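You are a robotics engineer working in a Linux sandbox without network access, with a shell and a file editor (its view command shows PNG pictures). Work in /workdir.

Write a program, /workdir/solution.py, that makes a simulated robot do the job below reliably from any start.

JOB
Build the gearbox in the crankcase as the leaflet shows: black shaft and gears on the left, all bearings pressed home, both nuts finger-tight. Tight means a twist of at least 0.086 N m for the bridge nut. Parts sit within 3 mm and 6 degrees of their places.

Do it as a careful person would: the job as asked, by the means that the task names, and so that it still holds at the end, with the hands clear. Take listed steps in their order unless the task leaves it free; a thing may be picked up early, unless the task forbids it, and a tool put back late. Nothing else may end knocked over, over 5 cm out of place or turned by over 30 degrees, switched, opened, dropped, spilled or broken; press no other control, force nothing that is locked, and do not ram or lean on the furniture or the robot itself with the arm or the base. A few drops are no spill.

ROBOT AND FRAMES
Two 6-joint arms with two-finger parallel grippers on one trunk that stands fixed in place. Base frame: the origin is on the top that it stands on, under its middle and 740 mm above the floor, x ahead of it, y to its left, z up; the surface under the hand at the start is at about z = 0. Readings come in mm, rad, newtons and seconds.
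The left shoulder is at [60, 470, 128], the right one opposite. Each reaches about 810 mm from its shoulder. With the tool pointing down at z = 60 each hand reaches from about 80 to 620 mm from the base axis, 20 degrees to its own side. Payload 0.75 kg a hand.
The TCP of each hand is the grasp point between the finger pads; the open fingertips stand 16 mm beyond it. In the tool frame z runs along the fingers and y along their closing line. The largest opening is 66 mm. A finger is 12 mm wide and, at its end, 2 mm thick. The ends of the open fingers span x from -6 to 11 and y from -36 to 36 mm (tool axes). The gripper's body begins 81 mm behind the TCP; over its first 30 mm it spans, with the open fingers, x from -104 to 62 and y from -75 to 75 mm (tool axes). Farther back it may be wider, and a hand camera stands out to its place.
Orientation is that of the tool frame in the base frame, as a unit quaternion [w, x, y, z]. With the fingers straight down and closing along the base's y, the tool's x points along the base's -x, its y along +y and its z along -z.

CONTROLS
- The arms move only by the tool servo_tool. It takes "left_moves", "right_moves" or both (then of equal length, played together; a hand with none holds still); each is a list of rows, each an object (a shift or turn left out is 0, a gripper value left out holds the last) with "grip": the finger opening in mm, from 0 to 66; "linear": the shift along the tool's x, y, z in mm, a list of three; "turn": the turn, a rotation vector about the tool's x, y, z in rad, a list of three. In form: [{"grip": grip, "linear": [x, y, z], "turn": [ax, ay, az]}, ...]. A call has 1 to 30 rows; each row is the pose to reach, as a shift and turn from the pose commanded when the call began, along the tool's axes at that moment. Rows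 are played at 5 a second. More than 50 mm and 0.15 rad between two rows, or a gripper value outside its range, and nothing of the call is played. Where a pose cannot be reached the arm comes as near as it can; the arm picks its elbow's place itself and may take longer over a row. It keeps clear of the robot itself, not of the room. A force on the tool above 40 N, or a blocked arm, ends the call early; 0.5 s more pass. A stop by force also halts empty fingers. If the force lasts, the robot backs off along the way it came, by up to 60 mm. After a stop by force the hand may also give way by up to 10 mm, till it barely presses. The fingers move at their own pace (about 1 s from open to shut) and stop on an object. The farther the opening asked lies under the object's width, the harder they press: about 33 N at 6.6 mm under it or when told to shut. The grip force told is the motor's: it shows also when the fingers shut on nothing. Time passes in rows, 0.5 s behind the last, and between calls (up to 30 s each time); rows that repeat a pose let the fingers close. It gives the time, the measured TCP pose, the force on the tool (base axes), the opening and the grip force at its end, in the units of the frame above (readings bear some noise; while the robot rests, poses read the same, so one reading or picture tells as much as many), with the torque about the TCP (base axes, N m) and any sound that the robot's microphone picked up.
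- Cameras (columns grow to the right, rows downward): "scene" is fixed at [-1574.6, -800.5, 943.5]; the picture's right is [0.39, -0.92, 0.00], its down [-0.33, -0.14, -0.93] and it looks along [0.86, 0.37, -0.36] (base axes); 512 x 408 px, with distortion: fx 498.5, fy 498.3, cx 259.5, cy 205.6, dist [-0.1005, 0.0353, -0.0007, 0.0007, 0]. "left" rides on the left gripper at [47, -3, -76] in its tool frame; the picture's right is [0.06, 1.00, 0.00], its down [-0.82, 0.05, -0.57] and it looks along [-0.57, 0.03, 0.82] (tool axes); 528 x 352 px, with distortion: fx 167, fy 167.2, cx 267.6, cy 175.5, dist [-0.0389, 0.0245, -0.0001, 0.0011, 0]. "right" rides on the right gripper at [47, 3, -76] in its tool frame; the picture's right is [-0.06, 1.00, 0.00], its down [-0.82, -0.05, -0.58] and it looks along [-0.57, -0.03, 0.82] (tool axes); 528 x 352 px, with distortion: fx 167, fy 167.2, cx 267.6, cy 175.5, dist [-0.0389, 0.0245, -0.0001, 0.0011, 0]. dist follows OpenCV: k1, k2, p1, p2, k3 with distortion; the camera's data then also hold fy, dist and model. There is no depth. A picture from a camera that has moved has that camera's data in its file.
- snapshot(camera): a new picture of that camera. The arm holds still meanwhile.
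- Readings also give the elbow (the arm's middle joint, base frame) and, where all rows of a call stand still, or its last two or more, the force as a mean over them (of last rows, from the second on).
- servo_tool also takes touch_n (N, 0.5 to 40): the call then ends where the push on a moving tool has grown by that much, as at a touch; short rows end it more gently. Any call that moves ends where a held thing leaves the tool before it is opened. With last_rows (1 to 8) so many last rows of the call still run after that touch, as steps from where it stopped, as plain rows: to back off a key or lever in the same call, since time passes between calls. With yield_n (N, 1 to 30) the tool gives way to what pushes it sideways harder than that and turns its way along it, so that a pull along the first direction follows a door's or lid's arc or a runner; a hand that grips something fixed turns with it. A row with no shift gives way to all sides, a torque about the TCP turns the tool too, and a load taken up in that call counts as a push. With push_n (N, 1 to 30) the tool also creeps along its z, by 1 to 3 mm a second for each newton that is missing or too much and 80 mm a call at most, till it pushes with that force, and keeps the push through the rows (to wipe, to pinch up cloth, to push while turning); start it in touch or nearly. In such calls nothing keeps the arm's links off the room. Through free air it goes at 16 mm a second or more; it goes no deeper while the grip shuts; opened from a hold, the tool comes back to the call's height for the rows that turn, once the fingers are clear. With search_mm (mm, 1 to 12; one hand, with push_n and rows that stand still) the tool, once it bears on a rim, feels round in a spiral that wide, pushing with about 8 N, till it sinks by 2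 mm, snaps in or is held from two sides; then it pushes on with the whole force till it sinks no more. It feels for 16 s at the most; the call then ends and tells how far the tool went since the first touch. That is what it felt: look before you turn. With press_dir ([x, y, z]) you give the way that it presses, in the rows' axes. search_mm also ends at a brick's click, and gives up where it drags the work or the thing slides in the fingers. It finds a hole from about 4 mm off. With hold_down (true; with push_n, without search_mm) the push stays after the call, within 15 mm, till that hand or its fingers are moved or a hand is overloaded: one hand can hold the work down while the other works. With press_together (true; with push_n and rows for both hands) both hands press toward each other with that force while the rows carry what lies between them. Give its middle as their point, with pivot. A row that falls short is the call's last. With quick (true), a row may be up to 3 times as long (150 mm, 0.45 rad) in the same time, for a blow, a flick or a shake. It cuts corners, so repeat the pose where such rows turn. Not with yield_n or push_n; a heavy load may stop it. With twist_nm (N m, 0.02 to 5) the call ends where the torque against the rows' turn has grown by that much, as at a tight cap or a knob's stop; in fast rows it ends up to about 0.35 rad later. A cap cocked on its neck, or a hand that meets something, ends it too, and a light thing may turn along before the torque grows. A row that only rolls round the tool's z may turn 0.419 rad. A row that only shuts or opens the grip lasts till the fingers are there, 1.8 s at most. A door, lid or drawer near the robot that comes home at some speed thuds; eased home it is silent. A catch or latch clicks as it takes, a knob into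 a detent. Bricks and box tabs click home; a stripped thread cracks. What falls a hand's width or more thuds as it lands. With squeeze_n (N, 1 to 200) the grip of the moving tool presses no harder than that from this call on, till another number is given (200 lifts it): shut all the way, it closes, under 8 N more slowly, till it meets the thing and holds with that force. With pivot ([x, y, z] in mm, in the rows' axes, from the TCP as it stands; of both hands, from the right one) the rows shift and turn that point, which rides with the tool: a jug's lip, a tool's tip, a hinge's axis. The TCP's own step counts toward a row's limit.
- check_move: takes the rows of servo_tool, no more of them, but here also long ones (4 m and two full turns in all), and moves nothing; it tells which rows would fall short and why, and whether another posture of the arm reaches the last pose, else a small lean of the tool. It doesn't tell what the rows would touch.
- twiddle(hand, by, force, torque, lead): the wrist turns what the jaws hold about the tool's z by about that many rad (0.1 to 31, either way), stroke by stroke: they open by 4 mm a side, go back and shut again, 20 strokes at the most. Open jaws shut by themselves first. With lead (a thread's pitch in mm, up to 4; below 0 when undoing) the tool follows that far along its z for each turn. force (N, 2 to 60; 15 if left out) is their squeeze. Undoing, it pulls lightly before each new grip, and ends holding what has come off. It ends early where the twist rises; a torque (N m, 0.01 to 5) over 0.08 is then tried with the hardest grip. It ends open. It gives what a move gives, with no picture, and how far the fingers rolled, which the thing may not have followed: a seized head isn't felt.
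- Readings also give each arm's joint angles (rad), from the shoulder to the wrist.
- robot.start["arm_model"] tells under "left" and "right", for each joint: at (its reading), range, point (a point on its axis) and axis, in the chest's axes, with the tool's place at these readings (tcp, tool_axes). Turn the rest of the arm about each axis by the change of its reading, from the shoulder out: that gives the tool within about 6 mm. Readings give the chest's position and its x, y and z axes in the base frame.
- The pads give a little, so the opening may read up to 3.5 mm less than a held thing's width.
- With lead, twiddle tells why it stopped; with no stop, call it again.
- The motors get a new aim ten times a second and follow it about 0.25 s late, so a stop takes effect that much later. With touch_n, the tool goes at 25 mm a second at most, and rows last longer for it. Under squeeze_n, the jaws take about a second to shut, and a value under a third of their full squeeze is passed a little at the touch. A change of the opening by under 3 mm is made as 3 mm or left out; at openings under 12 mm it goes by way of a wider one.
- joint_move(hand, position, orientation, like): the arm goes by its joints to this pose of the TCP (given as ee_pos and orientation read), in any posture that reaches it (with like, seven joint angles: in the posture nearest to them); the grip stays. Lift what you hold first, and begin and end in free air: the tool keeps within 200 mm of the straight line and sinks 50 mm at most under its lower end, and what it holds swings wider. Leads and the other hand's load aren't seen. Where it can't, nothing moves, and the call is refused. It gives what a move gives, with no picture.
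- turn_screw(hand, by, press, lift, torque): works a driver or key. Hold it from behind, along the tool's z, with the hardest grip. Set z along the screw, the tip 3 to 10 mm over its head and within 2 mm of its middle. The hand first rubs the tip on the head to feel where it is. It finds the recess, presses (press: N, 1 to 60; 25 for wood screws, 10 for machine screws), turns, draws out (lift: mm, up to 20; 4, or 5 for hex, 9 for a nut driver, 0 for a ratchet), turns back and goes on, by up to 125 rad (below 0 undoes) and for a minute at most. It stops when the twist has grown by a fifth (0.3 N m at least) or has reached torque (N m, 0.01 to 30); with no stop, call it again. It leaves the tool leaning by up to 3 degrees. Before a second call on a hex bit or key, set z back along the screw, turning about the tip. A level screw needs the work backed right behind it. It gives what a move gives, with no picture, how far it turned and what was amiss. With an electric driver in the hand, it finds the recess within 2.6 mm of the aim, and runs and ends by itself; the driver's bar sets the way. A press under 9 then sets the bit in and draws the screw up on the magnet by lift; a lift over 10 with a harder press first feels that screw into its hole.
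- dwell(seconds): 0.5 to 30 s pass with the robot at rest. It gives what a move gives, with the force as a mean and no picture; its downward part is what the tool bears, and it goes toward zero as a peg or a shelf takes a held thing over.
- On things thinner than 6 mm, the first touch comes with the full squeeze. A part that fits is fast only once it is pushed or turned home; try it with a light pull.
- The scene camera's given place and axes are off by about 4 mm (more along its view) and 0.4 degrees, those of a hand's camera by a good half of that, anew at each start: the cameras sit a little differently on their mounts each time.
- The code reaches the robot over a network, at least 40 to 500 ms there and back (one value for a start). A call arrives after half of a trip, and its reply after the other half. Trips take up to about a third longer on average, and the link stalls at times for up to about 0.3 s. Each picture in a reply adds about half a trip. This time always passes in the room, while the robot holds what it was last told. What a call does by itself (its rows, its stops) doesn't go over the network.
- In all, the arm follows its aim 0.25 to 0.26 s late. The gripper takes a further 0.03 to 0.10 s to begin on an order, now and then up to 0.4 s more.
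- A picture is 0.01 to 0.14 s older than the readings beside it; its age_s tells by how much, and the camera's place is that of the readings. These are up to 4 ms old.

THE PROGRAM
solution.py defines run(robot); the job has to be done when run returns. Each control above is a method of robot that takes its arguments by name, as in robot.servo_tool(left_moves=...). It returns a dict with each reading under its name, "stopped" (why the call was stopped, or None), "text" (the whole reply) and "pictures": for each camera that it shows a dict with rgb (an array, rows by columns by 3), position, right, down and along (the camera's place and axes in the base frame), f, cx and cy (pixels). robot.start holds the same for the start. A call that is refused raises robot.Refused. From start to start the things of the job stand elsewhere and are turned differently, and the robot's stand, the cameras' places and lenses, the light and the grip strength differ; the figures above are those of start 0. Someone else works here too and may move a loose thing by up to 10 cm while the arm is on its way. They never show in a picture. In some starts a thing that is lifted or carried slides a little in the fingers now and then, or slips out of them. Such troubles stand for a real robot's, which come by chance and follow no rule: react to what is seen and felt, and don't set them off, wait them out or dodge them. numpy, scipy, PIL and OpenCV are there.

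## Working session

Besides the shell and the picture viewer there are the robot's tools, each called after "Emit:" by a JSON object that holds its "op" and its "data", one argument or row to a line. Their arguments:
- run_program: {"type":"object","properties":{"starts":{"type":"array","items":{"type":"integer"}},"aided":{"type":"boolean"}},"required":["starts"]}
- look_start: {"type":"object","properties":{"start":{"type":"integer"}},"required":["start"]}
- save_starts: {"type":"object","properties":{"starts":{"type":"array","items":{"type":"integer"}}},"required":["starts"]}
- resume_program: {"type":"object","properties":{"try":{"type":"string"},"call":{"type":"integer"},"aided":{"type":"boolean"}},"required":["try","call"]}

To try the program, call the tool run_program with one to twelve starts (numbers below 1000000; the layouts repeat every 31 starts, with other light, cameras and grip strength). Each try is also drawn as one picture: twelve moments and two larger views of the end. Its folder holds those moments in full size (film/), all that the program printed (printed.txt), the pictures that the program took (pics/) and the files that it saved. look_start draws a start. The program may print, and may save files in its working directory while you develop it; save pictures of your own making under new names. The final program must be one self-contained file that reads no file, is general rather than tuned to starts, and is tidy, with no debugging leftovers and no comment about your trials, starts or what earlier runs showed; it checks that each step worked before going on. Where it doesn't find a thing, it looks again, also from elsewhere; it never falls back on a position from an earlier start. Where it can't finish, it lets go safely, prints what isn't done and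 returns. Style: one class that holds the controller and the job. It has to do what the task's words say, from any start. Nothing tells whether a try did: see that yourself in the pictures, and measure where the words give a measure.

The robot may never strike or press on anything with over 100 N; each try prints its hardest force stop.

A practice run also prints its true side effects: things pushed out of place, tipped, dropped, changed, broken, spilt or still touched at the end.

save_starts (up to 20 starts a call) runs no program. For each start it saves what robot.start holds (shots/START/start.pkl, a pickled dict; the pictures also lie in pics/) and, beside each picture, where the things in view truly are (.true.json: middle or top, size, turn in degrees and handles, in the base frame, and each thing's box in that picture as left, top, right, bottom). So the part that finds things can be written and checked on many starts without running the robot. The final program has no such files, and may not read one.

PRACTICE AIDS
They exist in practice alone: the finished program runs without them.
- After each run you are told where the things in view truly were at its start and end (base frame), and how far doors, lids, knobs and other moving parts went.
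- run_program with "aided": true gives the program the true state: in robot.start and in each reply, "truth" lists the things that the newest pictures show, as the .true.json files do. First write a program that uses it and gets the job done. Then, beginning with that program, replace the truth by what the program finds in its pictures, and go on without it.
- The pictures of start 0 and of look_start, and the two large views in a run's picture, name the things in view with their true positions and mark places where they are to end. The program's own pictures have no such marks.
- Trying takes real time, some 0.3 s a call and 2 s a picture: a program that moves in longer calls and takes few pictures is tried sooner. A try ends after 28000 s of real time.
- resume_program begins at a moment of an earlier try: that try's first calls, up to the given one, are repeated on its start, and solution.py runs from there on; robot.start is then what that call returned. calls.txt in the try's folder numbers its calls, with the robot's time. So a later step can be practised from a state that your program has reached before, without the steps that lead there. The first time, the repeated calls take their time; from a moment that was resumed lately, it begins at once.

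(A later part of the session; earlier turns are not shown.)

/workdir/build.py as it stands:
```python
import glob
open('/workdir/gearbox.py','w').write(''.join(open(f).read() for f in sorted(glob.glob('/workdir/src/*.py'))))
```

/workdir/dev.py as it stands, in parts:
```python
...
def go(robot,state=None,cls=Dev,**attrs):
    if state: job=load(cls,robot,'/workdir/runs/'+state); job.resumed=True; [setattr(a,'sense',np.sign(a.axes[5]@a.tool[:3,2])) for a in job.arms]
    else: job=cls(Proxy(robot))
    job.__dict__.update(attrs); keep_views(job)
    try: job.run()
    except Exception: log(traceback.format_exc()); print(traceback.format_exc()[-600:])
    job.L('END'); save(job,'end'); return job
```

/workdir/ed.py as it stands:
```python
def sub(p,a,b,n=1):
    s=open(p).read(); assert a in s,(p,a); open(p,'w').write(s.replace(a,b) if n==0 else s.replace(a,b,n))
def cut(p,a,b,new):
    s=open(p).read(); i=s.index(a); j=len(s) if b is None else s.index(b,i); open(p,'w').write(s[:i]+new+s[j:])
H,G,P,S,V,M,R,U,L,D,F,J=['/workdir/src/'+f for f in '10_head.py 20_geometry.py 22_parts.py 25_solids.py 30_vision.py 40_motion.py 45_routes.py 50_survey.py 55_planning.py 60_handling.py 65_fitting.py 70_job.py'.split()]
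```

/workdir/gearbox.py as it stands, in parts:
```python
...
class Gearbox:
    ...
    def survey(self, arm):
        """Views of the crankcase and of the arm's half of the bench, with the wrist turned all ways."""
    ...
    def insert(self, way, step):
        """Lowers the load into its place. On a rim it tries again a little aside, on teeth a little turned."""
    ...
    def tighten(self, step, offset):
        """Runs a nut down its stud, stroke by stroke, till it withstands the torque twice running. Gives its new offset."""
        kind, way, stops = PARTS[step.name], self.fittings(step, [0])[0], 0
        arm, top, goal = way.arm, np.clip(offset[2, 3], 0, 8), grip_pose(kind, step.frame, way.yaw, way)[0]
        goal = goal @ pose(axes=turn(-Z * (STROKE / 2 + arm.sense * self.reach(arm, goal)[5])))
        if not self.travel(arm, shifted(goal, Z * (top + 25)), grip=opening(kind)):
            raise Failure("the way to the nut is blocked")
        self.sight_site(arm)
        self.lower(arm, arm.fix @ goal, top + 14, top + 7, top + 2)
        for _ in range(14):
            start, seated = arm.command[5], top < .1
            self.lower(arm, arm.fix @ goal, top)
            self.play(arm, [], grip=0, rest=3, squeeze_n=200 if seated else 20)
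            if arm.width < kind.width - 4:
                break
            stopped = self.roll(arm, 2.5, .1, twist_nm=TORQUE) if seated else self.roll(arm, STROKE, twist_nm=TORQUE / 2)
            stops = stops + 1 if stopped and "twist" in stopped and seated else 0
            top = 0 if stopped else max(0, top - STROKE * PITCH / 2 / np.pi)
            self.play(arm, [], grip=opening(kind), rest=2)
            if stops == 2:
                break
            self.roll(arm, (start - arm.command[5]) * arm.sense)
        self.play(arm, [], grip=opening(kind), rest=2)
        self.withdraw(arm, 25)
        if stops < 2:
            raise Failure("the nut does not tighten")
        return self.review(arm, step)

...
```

```bash
cd /workdir; head -70 runs/046_start14/log.txt | cut -c1-200
```

```text
622 STATE ('fit', 'nut', -82) t=0
622 t=0 BEGIN fit nut -82
622 t=0 take right nut [ 330.3 -561.1    5. ] tilt 0 yaw -0 grip yaw -0.52 lean 0.00
630 t=1217   width 11.0
632 t=1222   held [ 0.1 -0.  -0. ] [ 0.  -0.8 -0. ] mid [ -0.4 -84.5 144.1] [([385.0, -333.0, 5.0], 0, 109.0)]
638 t=1230   sink to 8.1 of 8.5 [-1.  -0.4  3.9] [ 0.4 -0.7]
641 t=1234   inspect (array([ 0.7, -0.7,  6.8]), 'tilt 1')
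649 t=1252   roll 5.00 got 5.00 {'twist_nm': 0.065} w 12.8 F [0.7 1.6 3.3] tq [-0.04, -0.06, 0.04] [  1.4 -82.6 136.1] [([385.0, -333.0, 5.0], 0, 109.0)]
651 t=1259   roll -5.00 got -5.00 {} w 25.8 F [-1.8 -1.9 -0.1] tq [0.11, -0.06, -0.02] [ -0.1 -83.2 135. ] [([385.0, -333.0, 5.0], 0, 109.0)]
654 t=1266   roll 5.00 got 4.99 {'twist_nm': 0.065} w 11.4 F [-2.1 -3.7  0.7] tq [0.02, -0.1, 0.05] [  1.2 -83.4 134.5] [([385.0, -333.0, 5.0], 0, 109.0)]
656 t=1272   roll -5.01 got -5.00 {} w 25.4 F [-0.8 -2.  -1.9] tq [0.13, -0.05, 0.0] [  1.3 -81.8 135.1] [([385.0, -333.0, 5.0], 0, 109.0)]
659 t=1279   roll 5.00 got 5.00 {'twist_nm': 0.065} w 11.3 F [1.5 1.6 0. ] tq [-0.11, 0.12, -0.02] [  1.4 -81.5 135.1] [([385.0, -333.0, 5.0], 0, 109.0)]
661 t=1284   roll -5.01 got -5.01 {} w 25.3 F [ 0.   0.4 -0.1] tq [-0.04, 0.02, 0.0] [  2.5 -82.2 135.7] [([385.0, -333.0, 5.0], 0, 109.0)]
664 t=1292   roll 5.00 got 5.00 {'twist_nm': 0.065} w 11.3 F [4.1 2.3 0.2] tq [0.15, -0.12, 0.03] [  1.4 -82.2 133.8] [([385.0, -333.0, 5.0], 0, 109.0)]
666 t=1298   roll -5.01 got -5.00 {} w 25.3 F [0.6 0.7 0. ] tq [0.06, -0.14, -0.01] [ -0.3 -83.2 133.7] [([385.0, -333.0, 5.0], 0, 109.0)]
669 t=1305   roll 5.00 got 5.00 {'twist_nm': 0.065} w 11.4 F [3.8 3.  1. ] tq [-0.07, 0.04, 0.04] [  1.3 -83.2 132. ] [([385.0, -333.0, 5.0], 0, 109.0)]
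671 t=1311   roll -5.02 got -5.00 {} w 25.4 F [1.9 1.3 0.3] tq [-0.01, 0.08, 0.0] [  0.1 -83.9 131.8] [([385.0, -333.0, 5.0], 0, 109.0)]
674 t=1319   roll 5.00 got 5.00 {'twist_nm': 0.065} w 11.4 F [3.2 0.6 0. ] tq [0.17, -0.12, 0.01] [  1.4 -83.5 131.4] [([385.0, -333.0, 5.0], 0, 109.0)]
676 t=1324   roll -5.01 got -5.00 {} w 25.4 F [ 0.8  1.4 -0.2] tq [-0.09, 0.18, 0.0] [ -0.8 -82.9 131.7] [([385.0, -333.0, 5.0], 0, 109.0)]
679 t=1332   roll 5.00 got 4.99 {'twist_nm': 0.065} w 11.3 F [ 3.3  4.  -0.3] tq [-0.08, 0.11, 0.01] [  1.4 -81.8 130.5] [([385.0, -333.0, 5.0], 0, 109.0)]
681 t=1338   roll -5.01 got -5.00 {} w 25.3 F [2.5 2.4 0.3] tq [-0.03, 0.06, -0.06] [  0.6 -82.6 130.6] [([385.0, -333.0, 5.0], 0, 109.0)]
684 STOPPED servo_tool stopped in row 18 (right hand): the torque grew by the amount asked; the commanded pose is now the measured one
684 t=1345   roll 2.50 got 1.52 {'twist_nm': 0.13} w 11.0 F [-1.4 -2.2  0.7] tq [0.08, -0.07, -0.1] [  1.  -81.5 130.3] [([385.0, -333.0, 5.0], 0, 109.0)]
686 t=1349   roll -1.53 got -1.52 {} w 25.1 F [1.  1.3 0.9] tq [-0.1, 0.13, 0.01] [  1.1 -81.1 130.5] [([385.0, -333.0, 5.0], 0, 109.0)]
689 STOPPED servo_tool stopped in row 8 (right hand): the torque grew by the amount asked; the commanded pose is now the measured one
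689 t=1355   roll 2.50 got 0.54 {'twist_nm': 0.13} w 11.0 F [-1.2 -0.5 -2.9] tq [0.07, -0.11, -0.12] [  0.9 -81.9 130.1] [([385.0, -333.0, 5.0], 0, 109.0)]
691 t=1358   roll -0.54 got -0.55 {} w 25.0 F [-0.5 -0.5  0.2] tq [-0.02, -0.04, 0.0] [  1.2 -81.3 130.1] [([385.0, -333.0, 5.0], 0, 109.0)]
694 STOPPED servo_tool stopped in row 8 (right hand): the torque grew by the amount asked; the commanded pose is now the measured one
694 t=1364   roll 2.50 got 0.57 {'twist_nm': 0.13} w 11.2 F [-1.7 -0.5  0.6] tq [0.12, -0.15, -0.08] [ -1.3 -80.9 130.1] [([385.0, -333.0, 5.0], 0, 109.0)]
696 t=1368   roll -0.56 got -0.55 {} w 25.2 F [-2.3 -2.3 -0.4] tq [0.05, -0.07, 0.02] [ -0.9 -80.7 130.2] [([385.0, -333.0, 5.0], 0, 109.0)]
699 STOPPED servo_tool stopped in row 8 (right hand): the torque grew by the amount asked; the commanded pose is now the measured one
699 t=1374   roll 2.50 got 0.57 {'twist_nm': 0.13} w 11.2 F [-1.3 -0.9 -0.1] tq [0.13, -0.08, -0.03] [ -1.2 -80.9 130. ] [([385.0, -333.0, 5.0], 0, 109.0)]
701 t=1377   roll -0.56 got -0.55 {} w 25.2 F [1.2 0.7 1.1] tq [-0.01, 0.0, -0.03] [ -0.8 -80.5 129.9] [([385.0, -333.0, 5.0], 0, 109.0)]
704 STOPPED servo_tool stopped in row 8 (right hand): the torque grew by the amount asked; the commanded pose is now the measured one
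704 t=1383   roll 2.50 got 0.56 {'twist_nm': 0.13} w 11.2 F [-0.2 -0.5 -0.4] tq [0.11, -0.07, -0.06] [ -1.1 -80.9 129.5] [([385.0, -333.0, 5.0], 0, 109.0)]
706 t=1386   roll -0.56 got -0.55 {} w 25.2 F [ 1.6  0.8 -0.1] tq [-0.04, 0.12, -0.03] [ -1.4 -81.  129.6] [([385.0, -333.0, 5.0], 0, 109.0)]
709 STOPPED servo_tool stopped in row 8 (right hand): the torque grew by the amount asked; the commanded pose is now the measured one
709 t=1392   roll 2.50 got 0.57 {'twist_nm': 0.13} w 11.2 F [-1.5 -0.9  0.5] tq [0.06, -0.12, -0.04] [ -0.6 -81.2 130.4] [([385.0, -333.0, 5.0], 0, 109.0)]
711 t=1396   roll -0.57 got -0.57 {} w 25.2 F [-1.1 -1.3 -1.1] tq [0.05, -0.18, 0.0] [ -0.8 -81.5 130.5] [([385.0, -333.0, 5.0], 0, 109.0)]
714 STOPPED servo_tool stopped in row 8 (right hand): the torque grew by the amount asked; the commanded pose is now the measured one
714 t=1402   roll 2.50 got 0.55 {'twist_nm': 0.13} w 11.2 F [0.9 0.3 0.1] tq [0.03, 0.04, -0.03] [  1.2 -82.  130.9] [([385.0, -333.0, 5.0], 0, 109.0)]
716 t=1405   roll -0.56 got -0.55 {} w 25.1 F [1.  1.1 0. ] tq [-0.1, 0.03, 0.02] [  0.8 -81.9 131.1] [([385.0, -333.0, 5.0], 0, 109.0)]
718 t=1408 FAILURE the nut does not tighten [([385.0, -333.0, 5.0], 0, 109.0)]
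718 t=1408 BEGIN fit nut -82
720 t=1414   look_at [ 278.5 -232.3  120. ] right
721 t=1414   inspect (array([ 0.1, -0. ,  0.9]), 'tilt 0')
729 STOPPED servo_tool stopped in row 3 (right hand): the torque grew by the amount asked; the commanded pose is now the measured one
729 t=1430   roll 5.00 got 0.73 {'twist_nm': 0.065} w 12.2 F [-0.1 -1.  -2.5] tq [0.08, -0.07, 0.04] [ -0.9 -80.8 131. ] [([385.0, -333.0, 5.0], 0, 109.0)]
731 t=1434   roll -0.73 got -0.71 {} w 25.2 F [-0.7 -0.4 -0.7] tq [-0.03, 0.07, -0.03] [ -1.  -81.1 131.2] [([385.0, -333.0, 5.0], 0, 109.0)]
734 STOPPED servo_tool stopped in row 8 (right hand): the torque grew by the amount asked; the commanded pose is now the measured one
734 t=1440   roll 2.50 got 0.56 {'twist_nm': 0.13} w 11.2 F [-0.5 -0.2 -3.4] tq [0.05, -0.12, -0.04] [ -0.2 -81.1 128.6] [([385.0, -333.0, 5.0], 0, 109.0)]
736 t=1443   roll -0.56 got -0.56 {} w 25.2 F [-0.3  0.  -1.3] tq [0.06, -0.11, -0.01] [  0.1 -81.1 128.7] [([385.0, -333.0, 5.0], 0, 109.0)]
739 STOPPED servo_tool stopped in row 8 (right hand): the torque grew by the amount asked; the commanded pose is now the measured one
739 t=1449   roll 2.50 got 0.58 {'twist_nm': 0.13} w 11.3 F [-0.8 -1.1  0.2] tq [0.17, -0.11, 0.0] [ -2.3 -80.2 129.9] [([385.0, -333.0, 5.0], 0, 109.0)]
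741 t=1452   roll -0.57 got -0.58 {} w 25.2 F [ 0.4 -0.6 -1. ] tq [0.08, -0.14, 0.01] [ -2.3 -80.3 129.9] [([385.0, -333.0, 5.0], 0, 109.0)]
744 STOPPED servo_tool stopped in row 8 (right hand): the torque grew by the amount asked; the commanded pose is now the measured one
744 t=1459   roll 2.50 got 0.57 {'twist_nm': 0.13} w 11.2 F [-1.3 -0.7  1.1] tq [0.12, -0.13, -0.05] [  0.2 -81.5 130.9] [([385.0, -333.0, 5.0], 0, 109.0)]
746 t=1462   roll -0.56 got -0.56 {} w 25.2 F [-0.5 -1.2 -0.9] tq [0.11, -0.15, 0.03] [  0.3 -81.4 130.9] [([385.0, -333.0, 5.0], 0, 109.0)]
749 STOPPED servo_tool stopped in row 8 (right hand): the torque grew by the amount asked; the commanded pose is now the measured one
749 t=1468   roll 2.50 got 0.56 {'twist_nm': 0.13} w 11.0 F [-0.2  1.2  0.7] tq [0.03, -0.05, -0.03] [  1.9 -81.9 131.4] [([385.0, -333.0, 5.0], 0, 109.0)]
751 t=1471   roll -0.56 got -0.57 {} w 25.0 F [ 0.4  1.3 -0.3] tq [-0.05, -0.07, 0.0] [  1.6 -81.5 131.3] [([385.0, -333.0, 5.0], 0, 109.0)]
754 STOPPED servo_tool stopped in row 8 (right hand): the torque grew by the amount asked; the commanded pose is now the measured one
754 t=1477   roll 2.50 got 0.57 {'twist_nm': 0.13} w 11.2 F [-1.1 -0.4 -3.7] tq [0.12, -0.14, -0.08] [ -0.8 -81.1 130.8] [([385.0, -333.0, 5.0], 0, 109.0)]
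756 t=1480   roll -0.56 got -0.56 {} w 25.2 F [-2.8 -2.1 -0.9] tq [0.04, -0.15, -0.01] [ -0.7 -81.6 130.9] [([385.0, -333.0, 5.0], 0, 109.0)]
759 STOPPED servo_tool stopped in row 8 (right hand): the torque grew by the amount asked; the commanded pose is now the measured one
759 t=1486   roll 2.50 got 0.57 {'twist_nm': 0.13} w 11.2 F [-1.  -1.6 -0.9] tq [0.13, -0.1, -0.06] [ -2.1 -80.3 130.4] [([385.0, -333.0, 5.0], 0, 109.0)]
761 t=1490   roll -0.57 got -0.57 {} w 25.2 F [-0.3 -0.2 -0.2] tq [0.01, -0.05, 0.04] [ -1.7 -81.  130.5] [([385.0, -333.0, 5.0], 0, 109.0)]
764 STOPPED servo_tool stopped in row 8 (right hand): the torque grew by the amount asked; the commanded pose is now the measured one
764 t=1496   roll 2.50 got 0.57 {'twist_nm': 0.13} w 11.2 F [-1.2 -0.3  0.8] tq [0.19, -0.1, -0.1] [ -2.8 -80.3 129.7] [([385.0, -333.0, 5.0], 0, 109.0)]
766 t=1499   roll -0.55 got -0.55 {} w 25.2 F [-0.5 -1.  -1. ] tq [0.03, -0.13, 0.0] [ -2.5 -80.  129.8] [([385.0, -333.0, 5.0], 0, 109.0)]
```

```bash
cd /workdir; python3 - <<'E'
from ed import *
sub(F,'"twist" in stopped and seated','"torque" in stopped and seated')
E
python3 build.py; cat > solution.py <<'E'
import sys; sys.path.insert(0,'/workdir')
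from dev import *
class S(Dev):
    def run(s):
        for arm in s.arms: s.survey(arm)
def run(robot): go(robot,cls=S)
E
```

```text
(no output)
```

Emit:
{"op": "run_program", "data": {
  "starts": [1,6,8,9,11,12,13,15,16,17,18,19],
  "aided": true
}}

```text
start 1: the program ran to its end; ended at 221 s after 82 calls; force stops 0; side effects: none; picture: runs/047_start1/film.png
truly, at the start (base frame, mm): main shaft middle [392.0, 263.0, 42.0], turned 76.0 degrees; output shaft middle [430.0, 75.0, 56.0], turned -93.0 degrees; white ringed silver gear middle [223.0, -298.0, 6.0], turned -30.0 degrees; red ringed black gear middle [138.0, 159.0, 6.0], turned 148.0 degrees; red ringed silver gear middle [386.0, -227.0, 6.0], turned 167.0 degrees; yellow ringed black gear middle [177.0, 318.0, 6.0], turned -81.0 degrees; yellow ringed silver gear middle [98.0, -72.0, 6.0], turned -90.0 degrees; blue ringed black gear middle [123.0, 64.0, 6.0], turned 171.0 degrees; blue ringed silver gear middle [251.0, -418.0, 6.0], turned 129.0 degrees; brass spacer middle [428.0, 323.0, 4.0], turned -95.0 degrees; brass spacer middle [382.0, 363.0, 4.0], turned 3.0 degrees; bearing bridge middle [530.0, -347.0, 5.0], turned -155.0 degrees; front sprocket middle [199.0, -547.0, 6.0], turned -92.0 degrees; large bearing middle [238.0, 119.0, 5.0], turned -27.0 degrees; large bearing middle [317.0, 187.0, 5.0], turned -96.0 degrees; small bearing middle [315.0, 126.0, 4.0], turned -117.0 degrees
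truly, at the end (base frame, mm): main shaft middle [392.0, 263.0, 42.0], turned 76.0 degrees; output shaft middle [430.0, 75.0, 56.0], turned -93.0 degrees; white ringed silver gear middle [223.0, -298.0, 6.0], turned -30.0 degrees; red ringed black gear middle [138.0, 159.0, 6.0], turned 148.0 degrees; yellow ringed black gear middle [177.0, 318.0, 6.0], turned -81.0 degrees; yellow ringed silver gear middle [98.0, -72.0, 6.0], turned -90.0 degrees; blue ringed black gear middle [123.0, 64.0, 6.0], turned 171.0 degrees; blue ringed silver gear middle [251.0, -418.0, 6.0], turned 129.0 degrees; bearing bridge middle [530.0, -347.0, 5.0], turned -155.0 degrees; front sprocket middle [199.0, -547.0, 6.0], turned -92.0 degrees; large bearing middle [238.0, 119.0, 5.0], turned -27.0 degrees; large bearing middle [317.0, 187.0, 5.0], turned -96.0 degrees; small bearing middle [315.0, 126.0, 4.0], turned -117.0 degrees; small bearing middle [279.0, 326.0, 4.0], turned -72.0 degrees; bridge nut middle [227.0, -489.0, 5.0], turned -23.0 degrees; shaft board middle [431.0, 110.0, 8.0], turned -93.0 degrees

start 6: the program ran to its end; ended at 227 s after 82 calls; force stops 0; side effects: none; picture: runs/047_start6/film.png
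truly, at the start (base frame, mm): main shaft middle [338.0, 130.0, 42.0], turned 59.0 degrees; output shaft middle [436.0, 142.0, 56.0], turned -78.0 degrees; white ringed silver gear middle [199.0, -329.0, 6.0], turned -104.0 degrees; red ringed black gear middle [186.0, 145.0, 6.0], turned -133.0 degrees; red ringed silver gear middle [382.0, -216.0, 6.0], turned -109.0 degrees; yellow ringed black gear middle [136.0, 322.0, 6.0], turned 27.0 degrees; yellow ringed silver gear middle [278.0, -243.0, 6.0], turned 169.0 degrees; blue ringed black gear middle [155.0, -75.0, 6.0], turned 56.0 degrees; blue ringed silver gear middle [216.0, -423.0, 6.0], turned -45.0 degrees; brass spacer middle [162.0, 256.0, 4.0], turned 121.0 degrees; brass spacer middle [518.0, 346.0, 4.0], turned -175.0 degrees; bearing bridge middle [386.0, -446.0, 5.0], turned -88.0 degrees; front sprocket middle [127.0, -197.0, 6.0], turned 131.0 degrees; large bearing middle [237.0, 86.0, 5.0], turned 171.0 degrees; large bearing middle [261.0, 238.0, 5.0], turned -84.0 degrees; small bearing middle [412.0, 270.0, 4.0], turned -87.0 degrees
truly, at the end (base frame, mm): main shaft middle [338.0, 130.0, 42.0], turned 59.0 degrees; output shaft middle [436.0, 142.0, 56.0], turned -78.0 degrees; white ringed silver gear middle [199.0, -329.0, 6.0], turned -104.0 degrees; red ringed black gear middle [186.0, 145.0, 6.0], turned -133.0 degrees; red ringed silver gear middle [382.0, -216.0, 6.0], turned -109.0 degrees; yellow ringed black gear middle [136.0, 322.0, 6.0], turned 27.0 degrees; yellow ringed silver gear middle [278.0, -243.0, 6.0], turned 169.0 degrees; blue ringed black gear middle [155.0, -75.0, 6.0], turned 56.0 degrees; blue ringed silver gear middle [216.0, -423.0, 6.0], turned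 -45.0 degrees; brass spacer middle [162.0, 256.0, 4.0], turned 121.0 degrees; bearing bridge middle [386.0, -446.0, 5.0], turned -88.0 degrees; front sprocket middle [127.0, -197.0, 6.0], turned 131.0 degrees; large bearing middle [237.0, 86.0, 5.0], turned 171.0 degrees; large bearing middle [261.0, 238.0, 5.0], turned -84.0 degrees; bridge nut middle [264.0, -313.0, 5.0], turned 111.0 degrees; small bearing middle [341.0, 389.0, 4.0], turned 140.0 degrees

start 8: the program ran to its end; ended at 207 s after 82 calls; force stops 0; side effects: none; picture: runs/047_start8/film.png
truly, at the start (base frame, mm): main shaft middle [486.0, 348.0, 42.0], turned -43.0 degrees; output shaft middle [431.0, 199.0, 56.0], turned -110.0 degrees; white ringed silver gear middle [94.0, -212.0, 6.0], turned -42.0 degrees; red ringed black gear middle [265.0, 226.0, 6.0], turned 78.0 degrees; red ringed silver gear middle [417.0, -28.0, 6.0], turned -161.0 degrees; yellow ringed black gear middle [172.0, 369.0, 6.0], turned -170.0 degrees; yellow ringed silver gear middle [123.0, -87.0, 6.0], turned 25.0 degrees; blue ringed black gear middle [108.0, 106.0, 6.0], turned -157.0 degrees; blue ringed silver gear middle [226.0, -262.0, 6.0], turned -23.0 degrees; brass spacer middle [404.0, 519.0, 4.0], turned -50.0 degrees; brass spacer middle [362.0, 337.0, 4.0], turned 102.0 degrees; bearing bridge middle [506.0, -231.0, 5.0], turned 104.0 degrees; front sprocket middle [383.0, -166.0, 6.0], turned -86.0 degrees; large bearing middle [475.0, 67.0, 5.0], turned 169.0 degrees; large bearing middle [281.0, 298.0, 5.0], turned 51.0 degrees; small bearing middle [358.0, 404.0, 4.0], turned 56.0 degrees
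truly, at the end (base frame, mm): main shaft middle [486.0, 348.0, 42.0], turned -43.0 degrees; output shaft middle [431.0, 199.0, 56.0], turned -110.0 degrees; white ringed silver gear middle [94.0, -212.0, 6.0], turned -42.0 degrees; red ringed black gear middle [265.0, 226.0, 6.0], turned 78.0 degrees; red ringed silver gear middle [417.0, -28.0, 6.0], turned -161.0 degrees; yellow ringed black gear middle [172.0, 369.0, 6.0], turned -170.0 degrees; yellow ringed silver gear middle [123.0, -87.0, 6.0], turned 25.0 degrees; blue ringed black gear middle [108.0, 106.0, 6.0], turned -157.0 degrees; blue ringed silver gear middle [226.0, -262.0, 6.0], turned -23.0 degrees; brass spacer middle [404.0, 519.0, 4.0], turned -50.0 degrees; brass spacer middle [362.0, 337.0, 4.0], turned 102.0 degrees; front sprocket middle [383.0, -166.0, 6.0], turned -86.0 degrees; large bearing middle [475.0, 67.0, 5.0], turned 169.0 degrees; large bearing middle [281.0, 298.0, 5.0], turned 51.0 degrees; small bearing middle [358.0, 404.0, 4.0], turned 56.0 degrees; bridge nut middle [326.0, -248.0, 5.0], turned 79.0 degrees

start 9: the program ran to its end; ended at 214 s after 82 calls; force stops 0; side effects: none; picture: runs/047_start9/film.png
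truly, at the start (base frame, mm): main shaft middle [458.0, 228.0, 42.0], turned 139.0 degrees; output shaft middle [400.0, 192.0, 56.0], turned -85.0 degrees; white ringed silver gear middle [172.0, -199.0, 6.0], turned 105.0 degrees; red ringed black gear middle [185.0, 271.0, 6.0], turned 82.0 degrees; red ringed silver gear middle [270.0, -266.0, 6.0], turned 116.0 degrees; yellow ringed black gear middle [46.0, 223.0, 6.0], turned -19.0 degrees; yellow ringed silver gear middle [293.0, -140.0, 6.0], turned -106.0 degrees; blue ringed black gear middle [148.0, 170.0, 6.0], turned 159.0 degrees; blue ringed silver gear middle [125.0, -281.0, 6.0], turned -164.0 degrees; brass spacer middle [248.0, 341.0, 4.0], turned -30.0 degrees; bearing bridge middle [415.0, -422.0, 5.0], turned -174.0 degrees; front sprocket middle [192.0, -450.0, 6.0], turned 143.0 degrees; large bearing middle [286.0, 144.0, 5.0], turned -138.0 degrees; large bearing middle [324.0, 242.0, 5.0], turned -77.0 degrees; small bearing middle [321.0, 309.0, 4.0], turned 5.0 degrees; bridge nut middle [437.0, -308.0, 5.0], turned -112.0 degrees
truly, at the end (base frame, mm): output shaft middle [400.0, 192.0, 56.0], turned -85.0 degrees; white ringed silver gear middle [172.0, -199.0, 6.0], turned 105.0 degrees; red ringed black gear middle [185.0, 271.0, 6.0], turned 82.0 degrees; red ringed silver gear middle [270.0, -266.0, 6.0], turned 116.0 degrees; yellow ringed black gear middle [46.0, 223.0, 6.0], turned -19.0 degrees; yellow ringed silver gear middle [293.0, -140.0, 6.0], turned -106.0 degrees; blue ringed black gear middle [148.0, 170.0, 6.0], turned 159.0 degrees; blue ringed silver gear middle [125.0, -281.0, 6.0], turned -164.0 degrees; brass spacer middle [248.0, 341.0, 4.0], turned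 -30.0 degrees; bearing bridge middle [415.0, -422.0, 5.0], turned -174.0 degrees; front sprocket middle [192.0, -450.0, 6.0], turned 143.0 degrees; large bearing middle [286.0, 144.0, 5.0], turned -138.0 degrees; large bearing middle [324.0, 242.0, 5.0], turned -77.0 degrees; small bearing middle [321.0, 309.0, 4.0], turned 5.0 degrees; small bearing middle [372.0, 445.0, 4.0], turned 46.0 degrees; bridge nut middle [209.0, -340.0, 5.0], turned -3.0 degrees

start 11: the program ran to its end; ended at 205 s after 82 calls; force stops 0; side effects: none; picture: runs/047_start11/film.png
truly, at the start (base frame, mm): main shaft middle [397.0, 170.0, 49.0], turned -91.0 degrees; output shaft middle [396.0, 100.0, 56.0], turned -91.0 degrees; white ringed silver gear middle [260.0, -326.0, 6.0], turned -97.0 degrees; red ringed black gear middle [230.0, 123.0, 6.0], turned -58.0 degrees; red ringed silver gear middle [299.0, -228.0, 6.0], turned -114.0 degrees; yellow ringed black gear middle [207.0, 362.0, 6.0], turned -123.0 degrees; yellow ringed silver gear middle [151.0, -63.0, 6.0], turned 55.0 degrees; blue ringed black gear middle [137.0, 127.0, 6.0], turned 14.0 degrees; blue ringed silver gear middle [60.0, -338.0, 6.0], turned -115.0 degrees; brass spacer middle [200.0, 297.0, 4.0], turned 169.0 degrees; brass spacer middle [415.0, 248.0, 4.0], turned 76.0 degrees; bearing bridge middle [508.0, -420.0, 5.0], turned -83.0 degrees; front sprocket middle [302.0, -508.0, 6.0], turned 168.0 degrees; large bearing middle [320.0, 94.0, 5.0], turned -36.0 degrees; large bearing middle [240.0, 216.0, 5.0], turned 176.0 degrees; small bearing middle [324.0, 200.0, 4.0], turned 175.0 degrees
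truly, at the end (base frame, mm): main shaft middle [397.0, 170.0, 49.0], turned -91.0 degrees; output shaft middle [396.0, 100.0, 56.0], turned -91.0 degrees; white ringed silver gear middle [260.0, -326.0, 6.0], turned -97.0 degrees; red ringed black gear middle [230.0, 123.0, 6.0], turned -58.0 degrees; red ringed silver gear middle [299.0, -228.0, 6.0], turned -114.0 degrees; yellow ringed black gear middle [207.0, 362.0, 6.0], turned -123.0 degrees; yellow ringed silver gear middle [151.0, -63.0, 6.0], turned 55.0 degrees; blue ringed black gear middle [137.0, 127.0, 6.0], turned 14.0 degrees; blue ringed silver gear middle [60.0, -338.0, 6.0], turned -115.0 degrees; brass spacer middle [200.0, 297.0, 4.0], turned 169.0 degrees; brass spacer middle [415.0, 248.0, 4.0], turned 76.0 degrees; bearing bridge middle [508.0, -420.0, 5.0], turned -83.0 degrees; front sprocket middle [302.0, -508.0, 6.0], turned 168.0 degrees; large bearing middle [240.0, 216.0, 5.0], turned 176.0 degrees; small bearing middle [324.0, 200.0, 4.0], turned 175.0 degrees; bridge nut middle [366.0, -402.0, 5.0], turned -52.0 degrees

start 12: the program ran to its end; ended at 230 s after 82 calls; force stops 0; side effects: none; picture: runs/047_start12/film.png
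truly, at the start (base frame, mm): main shaft middle [513.0, 306.0, 42.0], turned -141.0 degrees; output shaft middle [379.0, 249.0, 56.0], turned -93.0 degrees; white ringed silver gear middle [204.0, -146.0, 6.0], turned 151.0 degrees; red ringed black gear middle [204.0, 357.0, 6.0], turned 21.0 degrees; red ringed silver gear middle [401.0, -109.0, 6.0], turned -96.0 degrees; yellow ringed black gear middle [268.0, 461.0, 6.0], turned 2.0 degrees; yellow ringed silver gear middle [304.0, -113.0, 6.0], turned 101.0 degrees; blue ringed black gear middle [73.0, 187.0, 6.0], turned 50.0 degrees; blue ringed silver gear middle [174.0, -254.0, 6.0], turned 150.0 degrees; brass spacer middle [144.0, 249.0, 4.0], turned -50.0 degrees; bearing bridge middle [507.0, -243.0, 5.0], turned -1.0 degrees; front sprocket middle [375.0, -354.0, 6.0], turned 71.0 degrees; large bearing middle [227.0, 270.0, 5.0], turned -117.0 degrees; large bearing middle [315.0, 349.0, 5.0], turned -116.0 degrees; small bearing middle [421.0, 432.0, 4.0], turned -115.0 degrees; bridge nut middle [291.0, -240.0, 5.0], turned -179.0 degrees
truly, at the end (base frame, mm): main shaft middle [513.0, 306.0, 42.0], turned -141.0 degrees; output shaft middle [379.0, 249.0, 56.0], turned -93.0 degrees; white ringed silver gear middle [204.0, -146.0, 6.0], turned 151.0 degrees; red ringed black gear middle [204.0, 357.0, 6.0], turned 21.0 degrees; red ringed silver gear middle [401.0, -109.0, 6.0], turned -96.0 degrees; yellow ringed black gear middle [268.0, 461.0, 6.0], turned 2.0 degrees; yellow ringed silver gear middle [304.0, -113.0, 6.0], turned 101.0 degrees; blue ringed black gear middle [73.0, 187.0, 6.0], turned 50.0 degrees; blue ringed silver gear middle [174.0, -254.0, 6.0], turned 150.0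 degrees; brass spacer middle [144.0, 249.0, 4.0], turned -50.0 degrees; bearing bridge middle [507.0, -243.0, 5.0], turned -1.0 degrees; front sprocket middle [375.0, -354.0, 6.0], turned 71.0 degrees; large bearing middle [227.0, 270.0, 5.0], turned -117.0 degrees; large bearing middle [315.0, 349.0, 5.0], turned -116.0 degrees; small bearing middle [421.0, 432.0, 4.0], turned -115.0 degrees; bridge nut middle [291.0, -240.0, 5.0], turned -179.0 degrees

start 13: the program ran to its end; ended at 215 s after 84 calls; force stops 0; side effects: none; picture: runs/047_start13/film.png
truly, at the start (base frame, mm): main shaft middle [405.0, 359.0, 49.0], turned -97.0 degrees; output shaft middle [397.0, 289.0, 56.0], turned -97.0 degrees; white ringed silver gear middle [335.0, -57.0, 6.0], turned 5.0 degrees; red ringed black gear middle [183.0, 379.0, 6.0], turned -172.0 degrees; red ringed silver gear middle [383.0, 94.0, 6.0], turned 61.0 degrees; yellow ringed black gear middle [116.0, 595.0, 6.0], turned -78.0 degrees; yellow ringed silver gear middle [229.0, -23.0, 6.0], turned 80.0 degrees; blue ringed black gear middle [132.0, 224.0, 6.0], turned 32.0 degrees; blue ringed silver gear middle [249.0, -106.0, 6.0], turned -177.0 degrees; brass spacer middle [397.0, 623.0, 4.0], turned 1.0 degrees; brass spacer middle [274.0, 297.0, 4.0], turned -107.0 degrees; bearing bridge middle [557.0, -152.0, 5.0], turned -22.0 degrees; front sprocket middle [131.0, 45.0, 6.0], turned 87.0 degrees; large bearing middle [330.0, 294.0, 5.0], turned -114.0 degrees; large bearing middle [339.0, 411.0, 5.0], turned 175.0 degrees; small bearing middle [418.0, 452.0, 4.0], turned -92.0 degrees
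truly, at the end (base frame, mm): output shaft middle [397.0, 289.0, 56.0], turned -97.0 degrees; white ringed silver gear middle [335.0, -57.0, 6.0], turned 5.0 degrees; red ringed black gear middle [183.0, 379.0, 6.0], turned -172.0 degrees; red ringed silver gear middle [383.0, 94.0, 6.0], turned 61.0 degrees; yellow ringed silver gear middle [229.0, -23.0, 6.0], turned 80.0 degrees; blue ringed black gear middle [132.0, 224.0, 6.0], turned 32.0 degrees; blue ringed silver gear middle [249.0, -106.0, 6.0], turned -177.0 degrees; brass spacer middle [397.0, 623.0, 4.0], turned 1.0 degrees; brass spacer middle [274.0, 297.0, 4.0], turned -107.0 degrees; bearing bridge middle [557.0, -152.0, 5.0], turned -22.0 degrees; front sprocket middle [131.0, 45.0, 6.0], turned 87.0 degrees; large bearing middle [330.0, 294.0, 5.0], turned -114.0 degrees; large bearing middle [339.0, 411.0, 5.0], turned 175.0 degrees; small bearing middle [418.0, 452.0, 4.0], turned -92.0 degrees; small bearing middle [406.0, 545.0, 4.0], turned -128.0 degrees; leaflet middle [562.0, 214.0, 133.0], turned -95.0 degrees

start 15: the program ran to its end; ended at 202 s after 84 calls; force stops 0; side effects: none; picture: runs/047_start15/film.png
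truly, at the start (base frame, mm): main shaft middle [407.0, 408.0, 11.0], turned -155.0 degrees; output shaft middle [378.0, 238.0, 56.0], turned -84.0 degrees; white ringed silver gear middle [43.0, -104.0, 6.0], turned -114.0 degrees; red ringed black gear middle [166.0, 351.0, 6.0], turned -63.0 degrees; red ringed silver gear middle [264.0, -76.0, 6.0], turned -144.0 degrees; yellow ringed black gear middle [265.0, 470.0, 6.0], turned 80.0 degrees; yellow ringed silver gear middle [171.0, -73.0, 6.0], turned -47.0 degrees; blue ringed black gear middle [54.0, 222.0, 6.0], turned 52.0 degrees; blue ringed silver gear middle [19.0, -191.0, 6.0], turned -132.0 degrees; brass spacer middle [198.0, 538.0, 4.0], turned 110.0 degrees; brass spacer middle [462.0, 339.0, 4.0], turned -121.0 degrees; bearing bridge middle [313.0, -420.0, 5.0], turned -130.0 degrees; front sprocket middle [359.0, -133.0, 6.0], turned -64.0 degrees; large bearing middle [229.0, 280.0, 5.0], turned -141.0 degrees; large bearing middle [164.0, 263.0, 5.0], turned -119.0 degrees; small bearing middle [191.0, 444.0, 4.0], turned 122.0 degrees
truly, at the end (base frame, mm): main shaft middle [407.0, 408.0, 11.0], turned -155.0 degrees; output shaft middle [378.0, 238.0, 56.0], turned -84.0 degrees; white ringed silver gear middle [43.0, -104.0, 6.0], turned -114.0 degrees; red ringed black gear middle [166.0, 351.0, 6.0], turned -63.0 degrees; red ringed silver gear middle [264.0, -76.0, 6.0], turned -144.0 degrees; yellow ringed black gear middle [265.0, 470.0, 6.0], turned 80.0 degrees; yellow ringed silver gear middle [171.0, -73.0, 6.0], turned -47.0 degrees; blue ringed black gear middle [54.0, 222.0, 6.0], turned 52.0 degrees; blue ringed silver gear middle [19.0, -191.0, 6.0], turned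 -132.0 degrees; brass spacer middle [198.0, 538.0, 4.0], turned 110.0 degrees; bearing bridge middle [313.0, -420.0, 5.0], turned -130.0 degrees; front sprocket middle [359.0, -133.0, 6.0], turned -64.0 degrees; large bearing middle [229.0, 280.0, 5.0], turned -141.0 degrees; large bearing middle [164.0, 263.0, 5.0], turned -119.0 degrees; small bearing middle [191.0, 444.0, 4.0], turned 122.0 degrees; bridge nut middle [211.0, -286.0, 5.0], turned -130.0 degrees

start 16: the program ran to its end; ended at 219 s after 82 calls; force stops 0; side effects: none; picture: runs/047_start16/film.png
truly, at the start (base frame, mm): main shaft middle [403.0, 176.0, 42.0], turned -81.0 degrees; output shaft middle [467.0, 31.0, 56.0], turned -57.0 degrees; white ringed silver gear middle [25.0, -289.0, 6.0], turned 174.0 degrees; red ringed black gear middle [148.0, 150.0, 6.0], turned 39.0 degrees; red ringed silver gear middle [337.0, -253.0, 6.0], turned 100.0 degrees; yellow ringed black gear middle [150.0, 318.0, 6.0], turned 49.0 degrees; yellow ringed silver gear middle [153.0, -191.0, 6.0], turned 94.0 degrees; blue ringed black gear middle [86.0, 28.0, 6.0], turned 79.0 degrees; blue ringed silver gear middle [175.0, -331.0, 6.0], turned -20.0 degrees; brass spacer middle [393.0, 277.0, 4.0], turned -162.0 degrees; brass spacer middle [186.0, 246.0, 4.0], turned -12.0 degrees; bearing bridge middle [544.0, -338.0, 5.0], turned 148.0 degrees; front sprocket middle [406.0, -170.0, 6.0], turned 84.0 degrees; large bearing middle [164.0, 69.0, 5.0], turned -142.0 degrees; large bearing middle [345.0, 202.0, 5.0], turned -149.0 degrees; small bearing middle [228.0, 140.0, 4.0], turned 37.0 degrees
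truly, at the end (base frame, mm): main shaft middle [403.0, 176.0, 42.0], turned -81.0 degrees; white ringed silver gear middle [25.0, -289.0, 6.0], turned 174.0 degrees; red ringed black gear middle [148.0, 150.0, 6.0], turned 39.0 degrees; red ringed silver gear middle [337.0, -253.0, 6.0], turned 100.0 degrees; yellow ringed black gear middle [150.0, 318.0, 6.0], turned 49.0 degrees; yellow ringed silver gear middle [153.0, -191.0, 6.0], turned 94.0 degrees; blue ringed black gear middle [86.0, 28.0, 6.0], turned 79.0 degrees; blue ringed silver gear middle [175.0, -331.0, 6.0], turned -20.0 degrees; brass spacer middle [186.0, 246.0, 4.0], turned -12.0 degrees; bearing bridge middle [544.0, -338.0, 5.0], turned 148.0 degrees; front sprocket middle [406.0, -170.0, 6.0], turned 84.0 degrees; large bearing middle [164.0, 69.0, 5.0], turned -142.0 degrees; large bearing middle [345.0, 202.0, 5.0], turned -149.0 degrees; small bearing middle [228.0, 140.0, 4.0], turned 37.0 degrees; bridge nut middle [231.0, -361.0, 5.0], turned -40.0 degrees; small bearing middle [230.0, 392.0, 4.0], turned 59.0 degrees

start 17: the program ran to its end; ended at 202 s after 82 calls; force stops 0; side effects: none; picture: runs/047_start17/film.png
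truly, at the start (base frame, mm): main shaft middle [248.0, 165.0, 42.0], turned -170.0 degrees; output shaft middle [406.0, 132.0, 56.0], turned -90.0 degrees; white ringed silver gear middle [271.0, -376.0, 6.0], turned -88.0 degrees; red ringed black gear middle [91.0, 199.0, 6.0], turned -143.0 degrees; red ringed silver gear middle [398.0, -102.0, 6.0], turned -162.0 degrees; yellow ringed black gear middle [92.0, 306.0, 6.0], turned 57.0 degrees; yellow ringed silver gear middle [247.0, -291.0, 6.0], turned -165.0 degrees; blue ringed black gear middle [122.0, -32.0, 6.0], turned 33.0 degrees; blue ringed silver gear middle [54.0, -309.0, 6.0], turned 6.0 degrees; brass spacer middle [391.0, 325.0, 4.0], turned -160.0 degrees; brass spacer middle [514.0, 78.0, 4.0], turned -91.0 degrees; bearing bridge middle [410.0, -303.0, 5.0], turned -98.0 degrees; front sprocket middle [360.0, -508.0, 6.0], turned -9.0 degrees; large bearing middle [321.0, 108.0, 5.0], turned -128.0 degrees; large bearing middle [191.0, 148.0, 5.0], turned -175.0 degrees; small bearing middle [218.0, 275.0, 4.0], turned -61.0 degrees
truly, at the end (base frame, mm): main shaft middle [248.0, 165.0, 42.0], turned -170.0 degrees; output shaft middle [406.0, 132.0, 56.0], turned -90.0 degrees; white ringed silver gear middle [271.0, -376.0, 6.0], turned -88.0 degrees; red ringed black gear middle [91.0, 199.0, 6.0], turned -143.0 degrees; red ringed silver gear middle [398.0, -102.0, 6.0], turned -162.0 degrees; yellow ringed black gear middle [92.0, 306.0, 6.0], turned 57.0 degrees; yellow ringed silver gear middle [247.0, -291.0, 6.0], turned -165.0 degrees; blue ringed black gear middle [122.0, -32.0, 6.0], turned 33.0 degrees; blue ringed silver gear middle [54.0, -309.0, 6.0], turned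 6.0 degrees; bearing bridge middle [410.0, -303.0, 5.0], turned -98.0 degrees; front sprocket middle [360.0, -508.0, 6.0], turned -9.0 degrees; large bearing middle [321.0, 108.0, 5.0], turned -128.0 degrees; large bearing middle [191.0, 148.0, 5.0], turned -175.0 degrees; small bearing middle [218.0, 275.0, 4.0], turned -61.0 degrees; bridge nut middle [231.0, -221.0, 5.0], turned 21.0 degrees; small bearing middle [160.0, 296.0, 4.0], turned 163.0 degrees

start 18: the program ran to its end; ended at 214 s after 82 calls; force stops 0; side effects: none; picture: runs/047_start18/film.png
truly, at the start (base frame, mm): output shaft middle [391.0, 252.0, 56.0], turned -85.0 degrees; white ringed silver gear middle [266.0, -283.0, 6.0], turned 136.0 degrees; red ringed black gear middle [236.0, 260.0, 6.0], turned -41.0 degrees; red ringed silver gear middle [337.0, -136.0, 6.0], turned -51.0 degrees; yellow ringed black gear middle [280.0, 487.0, 6.0], turned -43.0 degrees; yellow ringed silver gear middle [143.0, -47.0, 6.0], turned 170.0 degrees; blue ringed black gear middle [109.0, 70.0, 6.0], turned 174.0 degrees; blue ringed silver gear middle [87.0, -254.0, 6.0], turned 50.0 degrees; brass spacer middle [321.0, 193.0, 4.0], turned -110.0 degrees; bearing bridge middle [484.0, -282.0, 5.0], turned 26.0 degrees; front sprocket middle [188.0, -154.0, 6.0], turned 149.0 degrees; large bearing middle [375.0, 192.0, 5.0], turned -87.0 degrees; large bearing middle [234.0, 196.0, 5.0], turned 54.0 degrees; small bearing middle [298.0, 369.0, 4.0], turned -66.0 degrees; bridge nut middle [267.0, -188.0, 5.0], turned -56.0 degrees; small bearing middle [343.0, 435.0, 4.0], turned 16.0 degrees
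truly, at the end (base frame, mm): white ringed silver gear middle [266.0, -283.0, 6.0], turned 136.0 degrees; red ringed black gear middle [236.0, 260.0, 6.0], turned -41.0 degrees; red ringed silver gear middle [337.0, -136.0, 6.0], turned -51.0 degrees; yellow ringed black gear middle [280.0, 487.0, 6.0], turned -43.0 degrees; yellow ringed silver gear middle [143.0, -47.0, 6.0], turned 170.0 degrees; blue ringed black gear middle [109.0, 70.0, 6.0], turned 174.0 degrees; blue ringed silver gear middle [87.0, -254.0, 6.0], turned 50.0 degrees; bearing bridge middle [484.0, -282.0, 5.0], turned 26.0 degrees; front sprocket middle [188.0, -154.0, 6.0], turned 149.0 degrees; large bearing middle [234.0, 196.0, 5.0], turned 54.0 degrees; small bearing middle [298.0, 369.0, 4.0], turned -66.0 degrees; bridge nut middle [267.0, -188.0, 5.0], turned -56.0 degrees; small bearing middle [343.0, 435.0, 4.0], turned 16.0 degrees; bridge nut middle [175.0, -251.0, 5.0], turned 143.0 degrees; shaft board middle [388.0, 286.0, 8.0], turned -85.0 degrees

start 19: the program ran to its end; ended at 231 s after 82 calls; force stops 0; side effects: none; picture: runs/047_start19/film.png
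truly, at the start (base frame, mm): main shaft middle [556.0, 163.0, 42.0], turned -100.0 degrees; output shaft middle [391.0, 178.0, 56.0], turned -93.0 degrees; white ringed silver gear middle [260.0, -236.0, 6.0], turned -115.0 degrees; red ringed black gear middle [262.0, 172.0, 6.0], turned -38.0 degrees; red ringed silver gear middle [388.0, -136.0, 6.0], turned 180.0 degrees; yellow ringed black gear middle [97.0, 232.0, 6.0], turned 38.0 degrees; yellow ringed silver gear middle [122.0, -128.0, 6.0], turned 100.0 degrees; blue ringed black gear middle [182.0, 29.0, 6.0], turned -115.0 degrees; blue ringed silver gear middle [296.0, -331.0, 6.0], turned 1.0 degrees; bearing bridge middle [475.0, -517.0, 5.0], turned 147.0 degrees; front sprocket middle [400.0, -274.0, 6.0], turned 104.0 degrees; large bearing middle [254.0, 112.0, 5.0], turned -169.0 degrees; large bearing middle [194.0, 123.0, 5.0], turned -140.0 degrees; small bearing middle [334.0, 166.0, 4.0], turned -66.0 degrees; bridge nut middle [177.0, -404.0, 5.0], turned 133.0 degrees; small bearing middle [458.0, 312.0, 4.0], turned 156.0 degrees
truly, at the end (base frame, mm): main shaft middle [556.0, 163.0, 42.0], turned -100.0 degrees; white ringed silver gear middle [260.0, -236.0, 6.0], turned -115.0 degrees; red ringed black gear middle [262.0, 172.0, 6.0], turned -38.0 degrees; red ringed silver gear middle [388.0, -136.0, 6.0], turned 180.0 degrees; yellow ringed black gear middle [97.0, 232.0, 6.0], turned 38.0 degrees; yellow ringed silver gear middle [122.0, -128.0, 6.0], turned 100.0 degrees; blue ringed black gear middle [182.0, 29.0, 6.0], turned -115.0 degrees; blue ringed silver gear middle [296.0, -331.0, 6.0], turned 1.0 degrees; brass spacer middle [143.0, 313.0, 4.0], turned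 84.0 degrees; bearing bridge middle [475.0, -517.0, 5.0], turned 147.0 degrees; front sprocket middle [400.0, -274.0, 6.0], turned 104.0 degrees; large bearing middle [254.0, 112.0, 5.0], turned -169.0 degrees; large bearing middle [194.0, 123.0, 5.0], turned -140.0 degrees; bridge nut middle [177.0, -404.0, 5.0], turned 133.0 degrees; bridge nut middle [299.0, -412.0, 5.0], turned -151.0 degrees; shaft board middle [393.0, 213.0, 8.0], turned -93.0 degrees
```

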